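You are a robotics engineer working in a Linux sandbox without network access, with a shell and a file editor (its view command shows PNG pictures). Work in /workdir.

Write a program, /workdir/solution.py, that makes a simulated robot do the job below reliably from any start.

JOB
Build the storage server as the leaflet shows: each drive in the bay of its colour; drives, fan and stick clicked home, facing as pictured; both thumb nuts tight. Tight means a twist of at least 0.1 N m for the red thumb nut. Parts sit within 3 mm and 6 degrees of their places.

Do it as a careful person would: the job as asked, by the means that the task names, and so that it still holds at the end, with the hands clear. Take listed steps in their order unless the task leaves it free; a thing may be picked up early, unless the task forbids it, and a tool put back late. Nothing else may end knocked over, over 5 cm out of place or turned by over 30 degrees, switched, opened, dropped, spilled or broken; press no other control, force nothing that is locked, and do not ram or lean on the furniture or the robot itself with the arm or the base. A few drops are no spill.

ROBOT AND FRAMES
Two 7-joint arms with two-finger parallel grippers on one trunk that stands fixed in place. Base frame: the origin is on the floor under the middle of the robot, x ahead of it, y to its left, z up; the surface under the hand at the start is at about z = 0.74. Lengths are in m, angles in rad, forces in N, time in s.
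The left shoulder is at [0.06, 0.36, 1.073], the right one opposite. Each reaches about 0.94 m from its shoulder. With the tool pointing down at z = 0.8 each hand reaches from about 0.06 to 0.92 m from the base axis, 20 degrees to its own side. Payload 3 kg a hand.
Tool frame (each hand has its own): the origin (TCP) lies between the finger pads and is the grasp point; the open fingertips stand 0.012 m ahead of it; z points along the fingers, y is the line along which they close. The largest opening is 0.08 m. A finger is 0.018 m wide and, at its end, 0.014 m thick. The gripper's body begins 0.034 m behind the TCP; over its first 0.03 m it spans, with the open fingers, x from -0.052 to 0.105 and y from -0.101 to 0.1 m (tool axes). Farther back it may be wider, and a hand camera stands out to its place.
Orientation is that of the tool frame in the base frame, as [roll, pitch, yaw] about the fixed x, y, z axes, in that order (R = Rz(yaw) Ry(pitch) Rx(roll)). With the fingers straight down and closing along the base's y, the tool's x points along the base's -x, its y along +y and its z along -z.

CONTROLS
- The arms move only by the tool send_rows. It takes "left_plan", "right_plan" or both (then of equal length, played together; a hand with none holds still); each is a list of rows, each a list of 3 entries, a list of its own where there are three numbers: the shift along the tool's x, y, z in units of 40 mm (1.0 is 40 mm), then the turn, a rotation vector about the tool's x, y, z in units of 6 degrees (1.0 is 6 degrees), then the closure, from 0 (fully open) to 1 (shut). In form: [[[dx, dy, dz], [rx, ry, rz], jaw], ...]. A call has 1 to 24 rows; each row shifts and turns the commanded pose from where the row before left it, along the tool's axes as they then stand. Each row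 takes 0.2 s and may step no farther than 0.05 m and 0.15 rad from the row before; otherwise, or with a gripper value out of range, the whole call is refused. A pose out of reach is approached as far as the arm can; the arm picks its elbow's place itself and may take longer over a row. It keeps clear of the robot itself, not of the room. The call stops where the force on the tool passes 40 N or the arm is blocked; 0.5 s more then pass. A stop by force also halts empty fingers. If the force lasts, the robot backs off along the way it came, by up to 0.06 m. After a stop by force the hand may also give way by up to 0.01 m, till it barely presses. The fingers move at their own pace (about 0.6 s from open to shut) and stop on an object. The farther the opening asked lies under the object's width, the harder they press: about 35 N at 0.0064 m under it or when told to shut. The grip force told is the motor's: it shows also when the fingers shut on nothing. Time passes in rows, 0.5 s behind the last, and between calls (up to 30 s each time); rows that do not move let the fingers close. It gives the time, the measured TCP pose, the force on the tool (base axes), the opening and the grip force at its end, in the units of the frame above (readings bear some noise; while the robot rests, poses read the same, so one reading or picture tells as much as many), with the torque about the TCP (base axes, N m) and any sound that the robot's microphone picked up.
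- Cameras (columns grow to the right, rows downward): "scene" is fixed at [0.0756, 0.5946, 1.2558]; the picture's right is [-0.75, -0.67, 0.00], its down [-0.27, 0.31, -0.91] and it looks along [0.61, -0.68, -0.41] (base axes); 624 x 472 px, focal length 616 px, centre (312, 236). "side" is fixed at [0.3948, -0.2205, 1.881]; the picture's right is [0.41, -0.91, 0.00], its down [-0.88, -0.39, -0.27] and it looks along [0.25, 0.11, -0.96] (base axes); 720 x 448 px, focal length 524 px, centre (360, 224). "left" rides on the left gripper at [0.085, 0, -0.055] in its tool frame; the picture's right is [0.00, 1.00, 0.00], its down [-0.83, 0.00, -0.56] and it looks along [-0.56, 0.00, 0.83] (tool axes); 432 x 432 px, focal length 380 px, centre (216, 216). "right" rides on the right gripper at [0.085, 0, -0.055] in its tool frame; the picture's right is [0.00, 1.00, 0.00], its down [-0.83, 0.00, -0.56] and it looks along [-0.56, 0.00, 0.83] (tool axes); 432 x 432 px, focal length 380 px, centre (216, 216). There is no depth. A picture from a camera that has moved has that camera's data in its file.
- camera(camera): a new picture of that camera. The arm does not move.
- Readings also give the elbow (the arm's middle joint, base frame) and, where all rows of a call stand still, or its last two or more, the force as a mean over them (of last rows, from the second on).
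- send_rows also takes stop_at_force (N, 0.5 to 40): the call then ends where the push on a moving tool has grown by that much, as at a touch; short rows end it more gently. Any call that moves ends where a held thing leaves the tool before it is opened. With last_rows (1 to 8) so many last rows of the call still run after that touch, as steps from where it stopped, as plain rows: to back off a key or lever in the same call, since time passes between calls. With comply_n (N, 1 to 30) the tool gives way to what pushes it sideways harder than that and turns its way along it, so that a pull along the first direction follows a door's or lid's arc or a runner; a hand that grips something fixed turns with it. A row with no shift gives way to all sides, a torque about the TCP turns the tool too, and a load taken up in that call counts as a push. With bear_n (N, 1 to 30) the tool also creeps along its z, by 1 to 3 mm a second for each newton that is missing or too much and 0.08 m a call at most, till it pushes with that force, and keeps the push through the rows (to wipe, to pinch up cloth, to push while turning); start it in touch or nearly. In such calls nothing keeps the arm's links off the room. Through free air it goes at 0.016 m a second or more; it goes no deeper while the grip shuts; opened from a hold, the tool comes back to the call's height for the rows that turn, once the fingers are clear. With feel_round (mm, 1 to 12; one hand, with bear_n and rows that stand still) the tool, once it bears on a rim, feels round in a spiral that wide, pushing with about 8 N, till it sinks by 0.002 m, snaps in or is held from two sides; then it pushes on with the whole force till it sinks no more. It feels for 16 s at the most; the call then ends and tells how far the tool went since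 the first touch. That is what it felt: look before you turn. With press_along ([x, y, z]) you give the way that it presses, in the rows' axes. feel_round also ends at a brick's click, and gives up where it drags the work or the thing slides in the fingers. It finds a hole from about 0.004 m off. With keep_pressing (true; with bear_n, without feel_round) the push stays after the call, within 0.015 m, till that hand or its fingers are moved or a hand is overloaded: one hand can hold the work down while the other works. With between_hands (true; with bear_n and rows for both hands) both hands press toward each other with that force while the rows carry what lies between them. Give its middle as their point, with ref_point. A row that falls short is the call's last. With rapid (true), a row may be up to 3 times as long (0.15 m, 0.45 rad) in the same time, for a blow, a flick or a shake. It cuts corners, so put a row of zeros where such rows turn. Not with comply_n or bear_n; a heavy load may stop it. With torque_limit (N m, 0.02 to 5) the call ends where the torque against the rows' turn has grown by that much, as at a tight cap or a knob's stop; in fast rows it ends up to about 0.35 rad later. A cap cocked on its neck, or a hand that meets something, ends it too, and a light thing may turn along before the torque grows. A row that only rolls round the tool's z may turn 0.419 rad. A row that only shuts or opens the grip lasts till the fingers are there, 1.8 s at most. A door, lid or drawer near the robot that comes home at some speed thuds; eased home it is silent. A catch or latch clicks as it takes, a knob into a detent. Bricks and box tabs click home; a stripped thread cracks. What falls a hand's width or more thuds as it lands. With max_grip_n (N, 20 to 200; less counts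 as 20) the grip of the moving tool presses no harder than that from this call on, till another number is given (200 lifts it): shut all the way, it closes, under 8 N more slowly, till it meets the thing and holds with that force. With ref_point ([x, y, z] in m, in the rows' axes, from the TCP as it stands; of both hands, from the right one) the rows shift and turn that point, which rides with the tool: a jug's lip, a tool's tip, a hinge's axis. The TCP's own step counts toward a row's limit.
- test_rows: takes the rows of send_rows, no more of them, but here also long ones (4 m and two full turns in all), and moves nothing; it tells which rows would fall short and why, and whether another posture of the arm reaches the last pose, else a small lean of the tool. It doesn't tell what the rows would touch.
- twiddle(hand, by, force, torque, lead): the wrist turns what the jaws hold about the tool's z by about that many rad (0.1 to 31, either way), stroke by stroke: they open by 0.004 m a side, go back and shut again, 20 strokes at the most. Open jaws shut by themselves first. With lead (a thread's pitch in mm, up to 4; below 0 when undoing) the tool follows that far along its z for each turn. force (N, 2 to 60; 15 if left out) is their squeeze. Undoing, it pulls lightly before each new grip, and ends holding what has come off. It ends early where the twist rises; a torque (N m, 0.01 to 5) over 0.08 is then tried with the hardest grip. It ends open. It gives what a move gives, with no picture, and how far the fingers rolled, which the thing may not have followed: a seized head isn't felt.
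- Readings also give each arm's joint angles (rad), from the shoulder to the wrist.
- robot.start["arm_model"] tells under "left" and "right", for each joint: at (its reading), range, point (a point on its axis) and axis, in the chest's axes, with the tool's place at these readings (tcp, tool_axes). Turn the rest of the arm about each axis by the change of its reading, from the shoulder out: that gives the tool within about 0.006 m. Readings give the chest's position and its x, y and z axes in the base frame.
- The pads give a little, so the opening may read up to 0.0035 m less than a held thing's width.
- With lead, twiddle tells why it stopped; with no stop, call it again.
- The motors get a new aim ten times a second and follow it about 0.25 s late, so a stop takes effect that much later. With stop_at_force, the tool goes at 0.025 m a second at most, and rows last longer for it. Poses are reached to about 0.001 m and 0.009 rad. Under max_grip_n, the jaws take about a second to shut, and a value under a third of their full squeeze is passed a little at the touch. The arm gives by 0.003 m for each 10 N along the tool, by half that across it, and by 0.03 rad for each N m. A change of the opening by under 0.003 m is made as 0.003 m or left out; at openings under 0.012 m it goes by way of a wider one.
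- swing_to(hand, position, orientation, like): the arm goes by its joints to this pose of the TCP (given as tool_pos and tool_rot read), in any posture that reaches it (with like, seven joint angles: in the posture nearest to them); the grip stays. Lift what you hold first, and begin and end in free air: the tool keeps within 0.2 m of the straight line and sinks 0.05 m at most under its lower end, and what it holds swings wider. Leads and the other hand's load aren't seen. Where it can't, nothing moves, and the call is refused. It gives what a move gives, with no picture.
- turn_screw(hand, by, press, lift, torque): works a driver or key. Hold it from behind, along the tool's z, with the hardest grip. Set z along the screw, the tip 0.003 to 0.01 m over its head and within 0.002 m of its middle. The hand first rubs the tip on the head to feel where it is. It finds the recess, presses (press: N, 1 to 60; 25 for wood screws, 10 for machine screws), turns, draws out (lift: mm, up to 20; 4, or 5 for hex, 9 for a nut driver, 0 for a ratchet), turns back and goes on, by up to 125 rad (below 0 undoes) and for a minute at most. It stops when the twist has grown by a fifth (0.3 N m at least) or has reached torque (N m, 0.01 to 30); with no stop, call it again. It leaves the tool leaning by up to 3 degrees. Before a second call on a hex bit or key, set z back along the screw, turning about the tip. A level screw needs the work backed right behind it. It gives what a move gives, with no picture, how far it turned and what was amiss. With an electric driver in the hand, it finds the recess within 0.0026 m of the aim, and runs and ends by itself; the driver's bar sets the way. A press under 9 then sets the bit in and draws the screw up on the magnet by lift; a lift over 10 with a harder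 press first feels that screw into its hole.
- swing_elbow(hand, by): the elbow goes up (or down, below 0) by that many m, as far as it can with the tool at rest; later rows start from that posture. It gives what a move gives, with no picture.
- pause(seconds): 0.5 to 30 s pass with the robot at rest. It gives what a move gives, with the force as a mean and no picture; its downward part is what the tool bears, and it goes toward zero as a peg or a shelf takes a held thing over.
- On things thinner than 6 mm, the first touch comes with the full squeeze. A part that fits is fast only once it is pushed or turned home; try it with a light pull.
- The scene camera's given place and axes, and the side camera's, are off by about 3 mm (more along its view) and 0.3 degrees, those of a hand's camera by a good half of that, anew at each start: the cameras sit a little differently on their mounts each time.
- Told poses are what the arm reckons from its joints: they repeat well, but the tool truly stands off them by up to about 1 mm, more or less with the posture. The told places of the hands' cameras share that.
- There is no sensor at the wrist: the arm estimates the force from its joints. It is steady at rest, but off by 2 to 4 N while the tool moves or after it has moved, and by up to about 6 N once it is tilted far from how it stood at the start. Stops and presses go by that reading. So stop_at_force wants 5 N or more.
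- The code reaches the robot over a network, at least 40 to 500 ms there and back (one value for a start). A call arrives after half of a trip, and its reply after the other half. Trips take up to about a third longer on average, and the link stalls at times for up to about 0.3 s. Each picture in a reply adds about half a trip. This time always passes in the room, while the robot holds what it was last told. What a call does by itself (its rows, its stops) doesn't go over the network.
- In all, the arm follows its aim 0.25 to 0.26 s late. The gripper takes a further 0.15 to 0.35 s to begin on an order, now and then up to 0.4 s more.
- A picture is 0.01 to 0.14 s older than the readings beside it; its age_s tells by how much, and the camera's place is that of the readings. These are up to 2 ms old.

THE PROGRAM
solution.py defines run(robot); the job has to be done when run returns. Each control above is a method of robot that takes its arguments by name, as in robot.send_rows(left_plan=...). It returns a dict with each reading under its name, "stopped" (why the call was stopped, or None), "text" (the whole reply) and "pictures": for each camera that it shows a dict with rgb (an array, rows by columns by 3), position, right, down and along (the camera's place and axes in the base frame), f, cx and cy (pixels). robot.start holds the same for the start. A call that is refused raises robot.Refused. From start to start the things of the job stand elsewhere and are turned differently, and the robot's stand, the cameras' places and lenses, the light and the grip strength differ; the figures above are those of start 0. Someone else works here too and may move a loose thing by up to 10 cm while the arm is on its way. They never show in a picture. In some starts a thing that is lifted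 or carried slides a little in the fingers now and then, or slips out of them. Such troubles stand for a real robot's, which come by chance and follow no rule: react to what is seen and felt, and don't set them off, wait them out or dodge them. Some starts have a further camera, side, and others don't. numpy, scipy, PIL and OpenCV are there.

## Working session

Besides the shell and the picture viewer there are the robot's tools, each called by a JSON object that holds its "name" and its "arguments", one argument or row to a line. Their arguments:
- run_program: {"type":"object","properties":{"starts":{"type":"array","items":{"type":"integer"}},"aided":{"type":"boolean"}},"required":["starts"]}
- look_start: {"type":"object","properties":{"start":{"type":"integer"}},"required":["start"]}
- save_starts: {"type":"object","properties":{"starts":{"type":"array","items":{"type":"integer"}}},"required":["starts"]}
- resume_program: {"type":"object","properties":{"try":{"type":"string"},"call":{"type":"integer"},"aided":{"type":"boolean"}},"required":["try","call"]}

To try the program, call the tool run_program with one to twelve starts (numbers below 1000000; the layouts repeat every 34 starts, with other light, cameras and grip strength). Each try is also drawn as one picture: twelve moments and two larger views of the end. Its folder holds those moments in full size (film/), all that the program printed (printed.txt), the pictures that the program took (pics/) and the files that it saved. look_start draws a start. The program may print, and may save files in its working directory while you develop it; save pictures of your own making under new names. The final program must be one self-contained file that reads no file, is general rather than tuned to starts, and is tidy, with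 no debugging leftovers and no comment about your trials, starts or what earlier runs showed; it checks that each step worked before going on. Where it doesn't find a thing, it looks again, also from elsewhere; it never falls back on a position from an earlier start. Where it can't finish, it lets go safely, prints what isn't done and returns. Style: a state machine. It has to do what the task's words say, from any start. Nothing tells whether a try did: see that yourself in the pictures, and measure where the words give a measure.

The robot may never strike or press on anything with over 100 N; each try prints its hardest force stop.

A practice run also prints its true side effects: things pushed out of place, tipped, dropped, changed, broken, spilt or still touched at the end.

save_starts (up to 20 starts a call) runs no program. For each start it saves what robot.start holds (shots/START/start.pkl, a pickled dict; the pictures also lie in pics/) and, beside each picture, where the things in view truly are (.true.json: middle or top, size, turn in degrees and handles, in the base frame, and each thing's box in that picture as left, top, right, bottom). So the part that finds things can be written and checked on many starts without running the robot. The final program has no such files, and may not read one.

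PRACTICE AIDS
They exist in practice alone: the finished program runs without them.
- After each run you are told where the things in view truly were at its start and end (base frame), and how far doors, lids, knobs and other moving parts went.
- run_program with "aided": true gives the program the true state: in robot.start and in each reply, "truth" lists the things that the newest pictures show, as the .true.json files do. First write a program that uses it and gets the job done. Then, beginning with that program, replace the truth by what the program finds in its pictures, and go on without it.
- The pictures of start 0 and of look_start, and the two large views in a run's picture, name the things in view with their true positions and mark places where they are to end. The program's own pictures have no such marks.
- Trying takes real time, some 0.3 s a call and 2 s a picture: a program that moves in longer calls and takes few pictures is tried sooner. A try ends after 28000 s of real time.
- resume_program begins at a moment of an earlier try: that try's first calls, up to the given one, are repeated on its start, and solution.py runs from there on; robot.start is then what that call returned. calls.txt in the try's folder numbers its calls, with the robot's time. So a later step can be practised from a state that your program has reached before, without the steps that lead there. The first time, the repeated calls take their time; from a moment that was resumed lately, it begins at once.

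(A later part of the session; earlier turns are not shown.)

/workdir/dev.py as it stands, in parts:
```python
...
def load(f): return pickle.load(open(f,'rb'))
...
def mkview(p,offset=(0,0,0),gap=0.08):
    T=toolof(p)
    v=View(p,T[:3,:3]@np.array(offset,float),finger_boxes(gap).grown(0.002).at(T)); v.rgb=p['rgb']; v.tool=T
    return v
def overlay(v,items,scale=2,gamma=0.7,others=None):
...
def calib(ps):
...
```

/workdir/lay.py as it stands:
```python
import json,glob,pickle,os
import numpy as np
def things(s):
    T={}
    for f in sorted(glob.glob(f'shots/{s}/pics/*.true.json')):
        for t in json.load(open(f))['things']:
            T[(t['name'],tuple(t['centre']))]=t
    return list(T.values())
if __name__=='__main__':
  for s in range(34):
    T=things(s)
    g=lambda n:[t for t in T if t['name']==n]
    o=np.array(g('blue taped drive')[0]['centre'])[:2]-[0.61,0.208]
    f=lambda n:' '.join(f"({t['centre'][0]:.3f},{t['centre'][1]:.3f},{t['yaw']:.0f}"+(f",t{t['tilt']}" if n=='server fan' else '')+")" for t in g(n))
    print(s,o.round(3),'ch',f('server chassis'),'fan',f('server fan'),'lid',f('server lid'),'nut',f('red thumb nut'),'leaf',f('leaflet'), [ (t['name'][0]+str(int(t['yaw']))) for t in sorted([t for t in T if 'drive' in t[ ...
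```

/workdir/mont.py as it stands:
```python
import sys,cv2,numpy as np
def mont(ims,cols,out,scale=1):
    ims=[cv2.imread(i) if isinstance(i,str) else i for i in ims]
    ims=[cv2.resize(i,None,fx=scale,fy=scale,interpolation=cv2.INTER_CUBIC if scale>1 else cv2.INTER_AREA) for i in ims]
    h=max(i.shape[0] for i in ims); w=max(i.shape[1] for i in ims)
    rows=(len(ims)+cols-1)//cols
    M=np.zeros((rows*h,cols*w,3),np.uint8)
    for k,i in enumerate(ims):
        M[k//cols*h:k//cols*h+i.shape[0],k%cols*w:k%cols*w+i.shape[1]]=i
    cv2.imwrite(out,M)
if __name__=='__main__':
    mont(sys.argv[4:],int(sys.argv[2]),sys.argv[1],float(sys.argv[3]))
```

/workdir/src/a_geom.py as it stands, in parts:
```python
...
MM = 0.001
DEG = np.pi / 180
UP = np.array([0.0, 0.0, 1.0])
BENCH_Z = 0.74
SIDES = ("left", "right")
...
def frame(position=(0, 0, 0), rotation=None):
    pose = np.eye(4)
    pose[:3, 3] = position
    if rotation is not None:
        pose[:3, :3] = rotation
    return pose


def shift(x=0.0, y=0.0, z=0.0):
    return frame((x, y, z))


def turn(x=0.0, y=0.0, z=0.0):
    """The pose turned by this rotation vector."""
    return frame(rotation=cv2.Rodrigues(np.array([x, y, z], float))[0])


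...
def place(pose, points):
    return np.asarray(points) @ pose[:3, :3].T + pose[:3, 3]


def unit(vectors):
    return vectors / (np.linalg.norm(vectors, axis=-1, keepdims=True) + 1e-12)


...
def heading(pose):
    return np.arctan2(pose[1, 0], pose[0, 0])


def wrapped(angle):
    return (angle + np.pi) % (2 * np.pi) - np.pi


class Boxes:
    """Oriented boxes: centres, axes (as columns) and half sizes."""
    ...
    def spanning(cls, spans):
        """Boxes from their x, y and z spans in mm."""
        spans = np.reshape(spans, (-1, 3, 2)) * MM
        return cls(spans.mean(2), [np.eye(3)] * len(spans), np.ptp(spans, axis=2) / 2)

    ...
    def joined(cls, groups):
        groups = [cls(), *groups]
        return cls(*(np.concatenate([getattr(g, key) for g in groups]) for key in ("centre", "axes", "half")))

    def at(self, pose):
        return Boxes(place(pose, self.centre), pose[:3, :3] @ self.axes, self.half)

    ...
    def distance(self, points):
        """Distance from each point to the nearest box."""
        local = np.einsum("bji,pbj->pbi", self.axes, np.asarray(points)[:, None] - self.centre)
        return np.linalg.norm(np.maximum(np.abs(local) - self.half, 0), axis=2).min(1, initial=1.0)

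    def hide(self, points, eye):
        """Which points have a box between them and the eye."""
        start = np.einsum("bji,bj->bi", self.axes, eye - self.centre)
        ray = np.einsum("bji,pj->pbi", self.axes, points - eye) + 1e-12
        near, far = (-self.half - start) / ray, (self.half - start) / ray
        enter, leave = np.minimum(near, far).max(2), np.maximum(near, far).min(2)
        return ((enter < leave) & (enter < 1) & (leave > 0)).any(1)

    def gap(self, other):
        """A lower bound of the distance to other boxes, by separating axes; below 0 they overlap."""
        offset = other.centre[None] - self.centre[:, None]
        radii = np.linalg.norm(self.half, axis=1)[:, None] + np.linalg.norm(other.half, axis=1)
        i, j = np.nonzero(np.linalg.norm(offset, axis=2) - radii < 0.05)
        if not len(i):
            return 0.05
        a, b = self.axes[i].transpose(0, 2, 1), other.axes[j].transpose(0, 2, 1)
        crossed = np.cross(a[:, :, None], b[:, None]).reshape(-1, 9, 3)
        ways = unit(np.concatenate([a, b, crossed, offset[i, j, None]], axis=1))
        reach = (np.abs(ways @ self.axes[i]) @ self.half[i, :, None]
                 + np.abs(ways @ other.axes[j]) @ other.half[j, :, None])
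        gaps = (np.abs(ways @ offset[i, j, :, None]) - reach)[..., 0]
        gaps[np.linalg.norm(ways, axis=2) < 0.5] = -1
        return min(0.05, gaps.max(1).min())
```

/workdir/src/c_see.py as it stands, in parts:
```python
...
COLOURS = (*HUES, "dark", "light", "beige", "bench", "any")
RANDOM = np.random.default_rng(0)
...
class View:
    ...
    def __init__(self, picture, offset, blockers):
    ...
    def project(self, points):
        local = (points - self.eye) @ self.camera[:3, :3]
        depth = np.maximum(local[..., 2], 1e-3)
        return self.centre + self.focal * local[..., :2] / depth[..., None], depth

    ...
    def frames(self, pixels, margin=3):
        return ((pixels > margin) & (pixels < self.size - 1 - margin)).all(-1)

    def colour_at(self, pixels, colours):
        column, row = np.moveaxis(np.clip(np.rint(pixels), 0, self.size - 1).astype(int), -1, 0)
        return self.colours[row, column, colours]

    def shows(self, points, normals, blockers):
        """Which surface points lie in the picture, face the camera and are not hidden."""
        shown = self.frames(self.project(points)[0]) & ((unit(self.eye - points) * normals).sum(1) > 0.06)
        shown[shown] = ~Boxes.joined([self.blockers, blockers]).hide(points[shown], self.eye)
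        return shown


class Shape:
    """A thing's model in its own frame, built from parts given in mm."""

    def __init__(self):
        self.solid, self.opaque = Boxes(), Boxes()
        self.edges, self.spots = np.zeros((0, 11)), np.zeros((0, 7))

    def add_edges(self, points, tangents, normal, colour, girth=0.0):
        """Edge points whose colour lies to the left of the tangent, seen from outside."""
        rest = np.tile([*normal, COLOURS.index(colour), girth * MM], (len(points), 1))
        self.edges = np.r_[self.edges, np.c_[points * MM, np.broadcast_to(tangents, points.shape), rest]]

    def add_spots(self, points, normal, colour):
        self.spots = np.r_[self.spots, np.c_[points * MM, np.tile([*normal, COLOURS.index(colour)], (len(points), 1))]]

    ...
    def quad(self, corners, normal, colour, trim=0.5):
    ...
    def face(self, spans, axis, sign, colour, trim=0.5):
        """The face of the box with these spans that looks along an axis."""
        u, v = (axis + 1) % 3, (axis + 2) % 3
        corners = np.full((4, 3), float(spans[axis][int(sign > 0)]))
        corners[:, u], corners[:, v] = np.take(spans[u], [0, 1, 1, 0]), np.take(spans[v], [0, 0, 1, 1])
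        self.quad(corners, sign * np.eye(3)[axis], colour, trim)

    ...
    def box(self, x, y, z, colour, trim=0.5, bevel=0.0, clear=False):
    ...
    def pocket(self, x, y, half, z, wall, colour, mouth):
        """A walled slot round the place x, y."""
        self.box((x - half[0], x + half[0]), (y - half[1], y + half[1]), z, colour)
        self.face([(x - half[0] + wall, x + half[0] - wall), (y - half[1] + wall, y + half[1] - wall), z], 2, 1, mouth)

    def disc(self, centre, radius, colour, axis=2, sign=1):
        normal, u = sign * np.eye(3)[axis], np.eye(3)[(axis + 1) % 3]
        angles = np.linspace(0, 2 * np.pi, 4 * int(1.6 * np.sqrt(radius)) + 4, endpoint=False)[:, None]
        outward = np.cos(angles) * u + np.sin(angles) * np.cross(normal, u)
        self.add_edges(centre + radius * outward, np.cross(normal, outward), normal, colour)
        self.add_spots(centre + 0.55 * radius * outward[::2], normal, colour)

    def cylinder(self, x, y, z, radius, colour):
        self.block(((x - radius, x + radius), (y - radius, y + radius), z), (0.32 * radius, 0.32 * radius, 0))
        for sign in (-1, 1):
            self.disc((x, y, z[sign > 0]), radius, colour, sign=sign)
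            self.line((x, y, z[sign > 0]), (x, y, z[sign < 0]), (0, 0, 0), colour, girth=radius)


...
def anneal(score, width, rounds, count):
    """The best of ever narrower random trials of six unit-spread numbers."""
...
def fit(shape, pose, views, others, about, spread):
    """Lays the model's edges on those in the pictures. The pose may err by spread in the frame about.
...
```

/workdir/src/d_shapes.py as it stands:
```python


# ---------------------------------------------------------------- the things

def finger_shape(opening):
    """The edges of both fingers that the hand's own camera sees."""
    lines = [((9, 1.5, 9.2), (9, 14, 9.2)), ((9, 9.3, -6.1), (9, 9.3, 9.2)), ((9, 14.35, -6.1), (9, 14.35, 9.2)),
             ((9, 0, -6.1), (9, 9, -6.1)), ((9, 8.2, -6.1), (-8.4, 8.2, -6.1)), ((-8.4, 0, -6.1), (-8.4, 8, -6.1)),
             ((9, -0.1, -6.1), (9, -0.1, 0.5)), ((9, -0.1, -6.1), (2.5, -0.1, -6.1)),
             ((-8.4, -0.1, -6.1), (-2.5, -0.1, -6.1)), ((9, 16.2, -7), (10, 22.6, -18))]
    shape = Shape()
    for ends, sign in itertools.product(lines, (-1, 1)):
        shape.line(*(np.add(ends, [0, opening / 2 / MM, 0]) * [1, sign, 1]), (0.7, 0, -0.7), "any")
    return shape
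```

View /workdir/tmp/a.png

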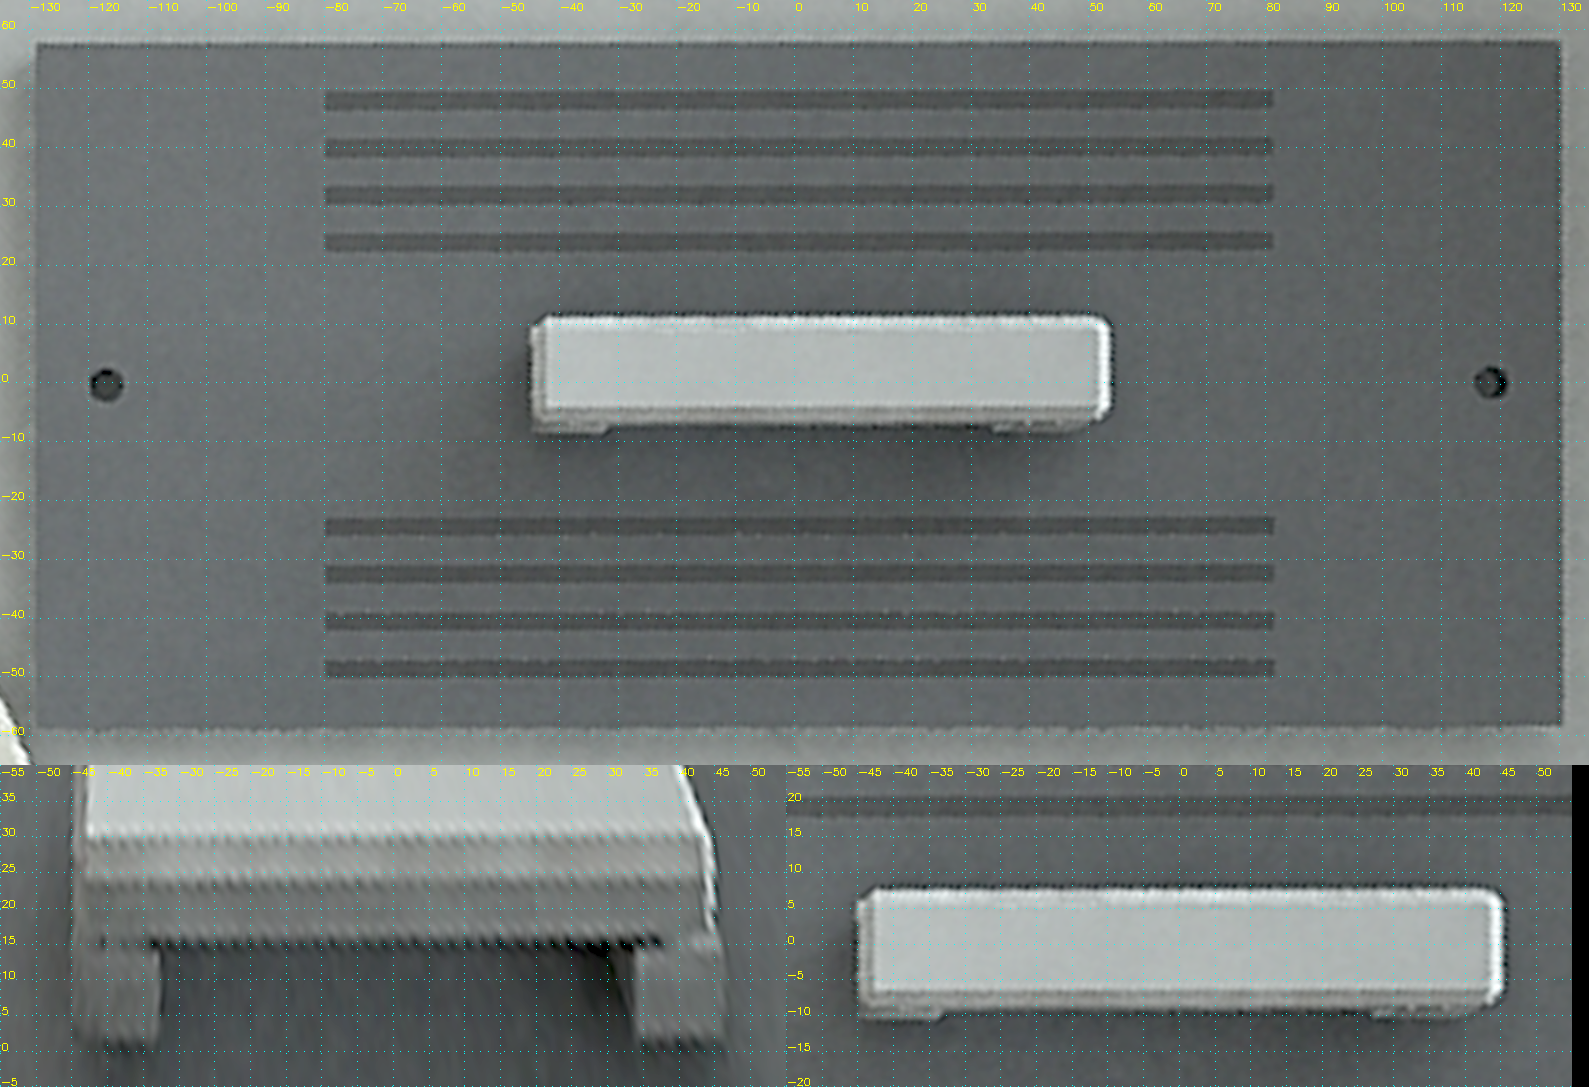

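```bash
cd /workdir; cat >> src/d_shapes.py <<'EOF'


DECK = 28
BAYS = {"blue": 48, "green": 16, "yellow": -16, "red": -48}
GROOVE_Y, FAN_X, FILTER_X, POST_X, PORT = 53, 87, -85, 117, (85, -79)
POST_TOP, STUD_TOP, LID_THICKNESS = 132.5, 144, 3


def chassis_shape():
    shape = Shape()
    shape.box((-130, 130), (-94.2, 65.9), (0, DECK), "light", trim=9)
    for colour, x in BAYS.items():
        shape.pocket(x, 0, (11.1, 38.6), (DECK, 62), 3.3, colour, colour)
    for sign in (-1, 1):
        shape.pocket(0, sign * GROOVE_Y, (103.4, 4.8), (DECK, 44), 2.2, "dark", "dark")
        shape.cylinder(sign * POST_X, 0, (DECK, POST_TOP), 5.4, "light")
        shape.cylinder(sign * POST_X, 0, (POST_TOP, STUD_TOP), 2.4, "light")
    shape.pocket(FAN_X, 0, (15.9, 43.5), (DECK, 44), 3, "dark", "any")
    shape.pocket(FILTER_X, 0, (6.3, 43.5), (DECK, 46), 2.6, "dark", "dark")
    shape.pocket(*PORT, (9.4, 5.65), (DECK, 37), 3.1, "any", "any")
    return shape


def drive_shape(colour):
    shape = Shape()
    shape.box((-7.5, 7.5), (-35, 35), (0, 100), "light")
    shape.box((-7.7, 7.7), (-35.2, -5.3), (86, 100.2), colour)
    return shape


def fan_shape():
    shape = Shape()
    shape.box((-12.5, 12.5), (-40, 40), (0, 80), "dark")
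    shape.disc((12.8, 0, 40), 13.9, "light", axis=0)
    shape.disc((-12.8, 0, 40), 13.9, "dark", axis=0, sign=-1)
    for x, y, z in itertools.product((-1, 1), repeat=3):
        shape.disc((12.8 * x, 35.6 * y, 40 + 35.6 * z), 3, "any", axis=0, sign=x)
    return shape


def filter_shape():
    shape = Shape()
    shape.box((-3, 3), (-40, 40), (0, 96), "orange")
    shape.spots = shape.spots[np.abs(shape.spots[:, 3]) < 0.5]
    for sign in (-1, 1):
        shape.face([(-3, 3), (-33.7, 33.7), (7, 79)], 0, sign, "dark")
        shape.add_spots(np.array([(3 * sign, y, 88) for y in (-30, -10, 10, 30)]), (sign, 0, 0), "orange")
    return shape


def panel_shape():
    shape = Shape()
    shape.box((-100, 100), (-1.5, 1.5), (0, 102), "any", clear=True)
    return shape


def lid_shape():
    shape = Shape()
    shape.box((-129, 129), (-58, 58), (0, LID_THICKNESS), "dark")
    shape.box((-45, 45), (-8, 8), (16, 28), "light", bevel=1.7)
    for sign in (-1, 1):
        shape.box(sorted((33 * sign, 45 * sign)), (-8, 8), (LID_THICKNESS, 16), "light")
        shape.disc((POST_X * sign, 0, LID_THICKNESS), 2.8, "any")
        for y in (24, 32, 40, 48):
            shape.face([(-80, 80), (sign * y - 1.5, sign * y + 1.5), (0, LID_THICKNESS + 0.1)], 2, 1, "any")
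    return shape


def nut_shape():
    shape = Shape()
    shape.cylinder(0, 0, (0, 14.6), 8.8, "red")
    return shape


def stick_shape():
    shape = Shape()
    shape.box((-9, 9), (-4.5, 4.5), (12, 42), "purple", bevel=1.7)
    shape.box((-6, 6), (-2.25, 2.25), (0, 12), "any")
    return shape


def plate_shape(x, y):
    """A beige plate, with the bare bench round it."""
    shape = Shape()
    shape.box(x, y, (0, 4), "beige")
    for inset, colour in ((6, "beige"), (-8, "bench")):
        corners = np.array([(x[0] + inset, y[0] + inset, 4), (x[1] - inset, y[0] + inset, 4),
                            (x[1] - inset, y[1] - inset, 4), (x[0] + inset, y[1] - inset, 4)])
        shape.add_spots(np.linspace(corners, np.roll(corners, 1, 0), 6, endpoint=False).reshape(-1, 3), UP, colour)
    return shape


RACK_FAN_SLOT = (54.5, 115)
PANEL_SLOTS = (-24, 24)


def rack_shape():
    shape = plate_shape((-100, 95), (-50, 171))
    for x in (-70.5, -23.5, 23.5, 70.5):
        shape.pocket(x, 0, (11.1, 38.6), (4, 24), 2.8, "any", "any")
    shape.pocket(-10.5, 115, (6.5, 43.5), (4, 22), 2.8, "any", "any")
    shape.pocket(*RACK_FAN_SLOT, (15.9, 43.5), (4, 16), 2.8, "any", "any")
    shape.pocket(-70.5, 100, (9.4, 5.65), (4, 12), 2.8, "any", "any")
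    return shape


def panel_rack_shape():
    shape = plate_shape((-119, 119), (-49, 49))
    for y in PANEL_SLOTS:
        shape.pocket(0, y, (103.5, 4.8), (4, 20), 2.8, "any", "any")
    return shape


def leaflet_shape():
    """The leaning face, with its bottom edge along x, and the room behind it."""
    shape = Shape()
    depth, height = 170, 265
    normal = unit(np.array([0, -height, depth]))
    shape.quad([(-210, 0, 3), (210, 0, 3), (210, depth, height), (-210, depth, height)], normal, "beige")
    for y, z, colour in ((5, 10, "beige"), (-10, 0, "bench")):
        shape.add_spots(np.linspace((-200, y, z), (200, y, z), 20), UP, colour)
    for sign in (-1, 1):
        shape.add_spots(np.linspace((200 * sign, 5, 10), (200 * sign, 60, 96), 6), normal, "beige")
        shape.add_spots(np.linspace((225 * sign, 0, 0), (225 * sign, 20, 0), 4), UP, "bench")
    lean = turn(x=-np.arctan2(depth, height))
    shape.solid = shape.opaque = Boxes.spanning([(-210, 210), (0.5, 120), (-60, np.hypot(depth, height))]).at(lean)
    return shape
EOF
python3 - <<'EOF'
s=open('/workdir/src/a_geom.py').read()
a=s.index("    def hide("); b=s.index("    def gap(")
s=s[:a]+'''    def hit(self, eye, rays):
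        """After how many of its own lengths each ray from the eye meets a box."""
        start = np.float32(np.einsum("bji,bj->ib", self.axes, eye - self.centre))[..., None]
        slope = 1 / (np.float32(self.axes.transpose(2, 0, 1)) @ np.float32(rays.T) + 1e-12)
        middle, half = -start * slope, np.float32(self.half.T)[..., None] * np.abs(slope)
        enter, leave = (middle - half).max(0), (middle + half).min(0)
        return np.where((enter < leave) & (leave > 0), enter, np.inf).min(0, initial=np.inf)

'''+s[b:]
open('/workdir/src/a_geom.py','w').write(s)
s=open('/workdir/src/c_see.py').read()
s=s.replace("shown[shown] = ~Boxes.joined([self.blockers, blockers]).hide(points[shown], self.eye)","shown[shown] = Boxes.joined([self.blockers, blockers]).hit(self.eye, points[shown] - self.eye) > 1")
s=s.replace('''    def shows(self''','''    def open_depth(self, others):
        """How far the sight is free, for every fourth pixel."""
        columns, rows = np.meshgrid(*(np.arange(0, size + 4, 4) for size in self.size))
        rays = self.rays(np.c_[columns.ravel(), rows.ravel()])
        return Boxes.joined([self.blockers, others]).hit(self.eye, rays).reshape(rows.shape)

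    def shows(self''')
s+='''

def colour_match(spots, turns, places, views, depths):
    """How well the pictures bear out a thing's colours, for many poses given by their turns and places."""
    points = spots[:, :3] @ turns.transpose(0, 2, 1) + places[:, None]
    normals = spots[:, 3:6] @ turns.transpose(0, 2, 1)
    colours = spots[:, 6].astype(int)
    agree, seen = np.zeros((2, *points.shape[:2]))
    for view, free in zip(views, depths):
        pixels, depth = view.project(points)
        column, row = np.moveaxis(np.rint(np.clip(pixels, 0, view.size) / 4).astype(int), -1, 0)
        weight = np.clip(3 * (unit(view.eye - points) * normals).sum(2), 0, 1)
        weight *= view.frames(pixels) & (free[row, column] > depth - 2 * MM)
        agree += weight * view.colour_at(pixels, colours)
        seen += weight
    kinds = colours[:, None] == np.unique(colours)
    return np.exp(np.log(0.05 + (agree @ kinds) / (seen @ kinds + 0.1 * kinds.sum(0))).mean(1))


def find(shape, colour, rests, views, others):
    """Searches the pictures for a thing that shows this colour and lies in one of these ways.

    Returns its best pose and a mark from 0 to 1."""
    depths = [view.open_depth(others) for view in views]
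    guesses = []
    for rest in rests:
        points, normals = place(rest, shape.spots[:, :3]), shape.spots[:, 3:6] @ rest[:3, :3].T
        keep = (normals[:, 2] > -0.1) & (shape.spots[:, 6] != COLOURS.index("any"))
        keep &= shape.opaque.at(rest).distance(points) > 0
        spots = np.c_[points, normals, shape.spots[:, 6]][keep]
        spots = np.concatenate([RANDOM.permutation(spots[spots[:, 6] == kind][np.argsort(-spots[spots[:, 6] == kind, 5])][:60])[:30]
                                for kind in np.unique(spots[:, 6])])
        anchors = spots[spots[:, 6] == COLOURS.index(colour)]
        anchors = anchors[anchors[:, 5] >= anchors[:, 5].max() - 0.5]

        def match(trials):
            turns = Rotation.from_rotvec(trials[:, 2:] * UP).as_matrix()
            return colour_match(spots, turns, np.c_[trials[:, :2], np.zeros(len(trials))], views, depths)

        seeds = [np.zeros((0, 3))]
        for view, free in zip(views, depths):
            rows, columns = np.nonzero(view.colours[..., COLOURS.index(colour)] > 0.7)
            rays = view.rays(np.c_[columns, rows])
            anchor = anchors[RANDOM.integers(len(anchors), size=len(rays))]
            depth = (anchor[:, 2] - view.eye[2]) / rays[:, 2]
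            yaw = RANDOM.uniform(-np.pi, np.pi, len(rays))
            offset = (anchor[:, 0] + 1j * anchor[:, 1]) * np.exp(1j * yaw)
            trials = np.c_[view.eye[:2] + depth[:, None] * rays[:, :2] - np.c_[offset.real, offset.imag], yaw]
            usable = (depth > 0) & (depth - 2 * MM < free[(rows + 2) // 4, (columns + 2) // 4]) & (trials[:, 0] > 0.45)
            seeds.append(RANDOM.permutation(trials[usable])[:900])
        seeds = np.concatenate(seeds)
        size = np.linalg.norm(spots[:, :2], axis=1).max()
        scale = np.array([0.12 * size + 2 * MM] * 2 + [0.25])
        seeds = seeds[np.argsort(-match(seeds))] if len(seeds) else seeds
        for _ in range(5):
            if len(seeds):
                seed = seeds[0]
                best = seed + scale * anneal(lambda trials, _: match(seed + scale * trials[:, :3]), 1.0, 6, 100)[:3]
                guesses.append((match(best[None])[0], shift(*best[:2]) @ turn(z=best[2]) @ rest))
                seeds = seeds[(np.linalg.norm(seeds[:, :2] - seed[:2], axis=1) > 0.4 * size) | (np.abs(wrapped(seeds[:, 2] - seed[2])) > 0.6)]
    results = [(np.eye(4), 0.0)]
    guesses.sort(key=lambda guess: -guess[0])
    for likeness, pose in guesses[:4]:
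        if likeness > 0.75 * guesses[0][0]:
            pose, share = fit(shape, pose, views, others, shape.middle(pose), shape.doubt(5 * MM))
            results.append((pose, float(np.sqrt(likeness * share))))
    return max(results, key=lambda result: result[1])
'''
s=s.replace('''    def add_edges(''','''    def middle(self, pose):
        """A level frame in the middle of the thing."""
        corners = self.solid.corners().reshape(-1, 3)
        return frame(place(pose, (corners.min(0) + corners.max(0)) / 2))

    def doubt(self, distance):
        """The spread for a thing at rest whose place is known to about this distance."""
        size = np.linalg.norm(self.solid.corners()[..., :2], axis=2).max()
        return [distance, distance, 1.2 * MM, self.lean, self.lean, min(distance / size, 0.2)]

    def add_edges(''')
s=s.replace('''    def __init__(self):
        self.solid, self.opaque = Boxes(), Boxes()''','''    def __init__(self, lean=0.15 * DEG):
        self.lean = lean
        self.solid, self.opaque = Boxes(), Boxes()''')
open('/workdir/src/c_see.py','w').write(s)
s=open('/workdir/src/d_shapes.py').read()
for n,l in (('drive_shape(colour)',0.7),('fan_shape()',3),('filter_shape()',1),('panel_shape()',1.2),('stick_shape()',1.5)):
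    s=s.replace(f"def {n}:\n    shape = Shape()",f"def {n}:\n    shape = Shape(lean={l} * DEG)")
open('/workdir/src/d_shapes.py','w').write(s)
EOF
cat > t10.py <<'EOF'
from dev import *
import lay
B=shift(z=BENCH_Z); RK=shift(z=BENCH_Z+0.004)
flat=lambda s:shift(z=BENCH_Z+0.0135)@turn(y=-s*np.pi/2)@shift(z=-0.04)
SPEC=[('chassis',chassis_shape(),'green',[B],'server chassis')]+[(c,drive_shape(c),c,[RK],c+' taped drive') for c in BAYS]+[('filter',filter_shape(),'orange',[RK],'dust filter'),('stick',stick_shape(),'purple',[RK],'purple boot stick'),
 ('lid',lid_shape(),'dark',[B],'server lid'),('rack',rack_shape(),'beige',[B],None),('prack',panel_rack_shape(),'beige',[B],None),('leaflet',leaflet_shape(),'beige',[B],'leaflet'),('fan',fan_shape(),'dark',[flat(1),flat(-1),RK],'server fan'),('nut',nut_shape(),'red',[B],'red thumb nut'),('nut2',nut_shape(),'red',[B],'red thumb nut')]
def views(s):
    vs=[]
    for side in SIDES:
        ps=[load(f'runs/011_start{s}/{side}{i}.pkl') for i in (0,1)]
        off,q=calib(ps[:1])
        vs+=[mkview(p,off,p['gap']) for p in ps]
    return vs
if __name__=='__main__':
  for s in map(int,sys.argv[1:]):
    vs=views(s); found={}; T=lay.things(s); line=f'{s}: '
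    for name,sh,col,rests,tn in SPEC:
        t=time.time()
        oth=Boxes.joined([a.opaque.at(b) for a,b in found.values()])
        pose,mark=find(sh,col,rests,vs,oth); found[name]=(sh,pose)
        c=sh.middle(pose)[:3,3]; e=[np.linalg.norm(c-t_['centre'])*1000 for t_ in T if t_['name']==tn]
        line+=f'{name} {mark:.2f} '+(f'e{min(e):.1f}' if e else f'({pose[0,3]:.3f},{pose[1,3]:.3f},{heading(pose)/DEG:.0f})')+f' {time.time()-t:.1f}s | '
    print(line)
    mont([overlay(v,list(found.values()),2) for v in vs],2,f'tmp/s{s}.png')
EOF
time python3 t10.py 0 5
```

```text
0: chassis 0.68 e0.6 7.0s | blue 0.74 e1.5 0.6s | green 0.72 e1.7 0.5s | yellow 0.71 e2.3 0.8s | red 0.79 e2.0 0.8s | filter 0.68 e1.7 0.8s | stick 0.43 e1.4 0.6s | lid 0.78 e1.3 1.9s | rack 0.38 (0.669,0.112,-91) 3.0s | prack 0.46 (0.715,0.084,0) 1.9s | leaflet 0.40 (1.171,-0.307,1) 0.4s | fan 0.56 e772.9 1.0s | nut 0.91 e1.0 0.2s | nut2 0.91 e1.0 0.3s | 
5: chassis 0.67 e3.6 5.7s | blue 0.72 e3.3 0.9s | green 0.67 e2.1 0.5s | yellow 0.75 e2.3 0.6s | red 0.58 e40.3 0.7s | filter 0.78 e2.0 0.7s | stick 0.46 e2.2 0.6s | lid 0.72 e3.1 1.8s | rack 0.37 (1.014,0.072,-175) 3.0s | prack 0.37 (1.063,0.037,-174) 1.5s | leaflet 0.71 (1.097,-0.029,138) 0.4s | fan 0.49 e681.9 1.5s | nut 0.90 e3.4 0.2s | nut2 0.90 e3.4 0.2s | 
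real	0m40.411s
user	0m58.677s
sys	0m1.006s
```

```bash
cd /workdir; cat > t11.py <<'EOF'
from t10 import *
ims=[]
for s in map(int,sys.argv[1:]):
    for v in views(s):
        c=v.colours; g=lambda n:c[...,COLOURS.index(n)]
        pal={'red':(0,0,255),'orange':(0,128,255),'yellow':(0,255,255),'green':(0,200,0),'blue':(255,60,0),'purple':(255,0,160),'dark':(30,30,30),'beige':(150,210,230),'bench':(150,130,130)}
        ims.append(np.uint8(np.clip(sum(g(n)[...,None]*np.array(k) for n,k in pal.items()),0,255)))
mont(ims,4,'tmp/a.png',0.9)
EOF
python3 t11.py 0 5 20
```

```text
(no output)
```

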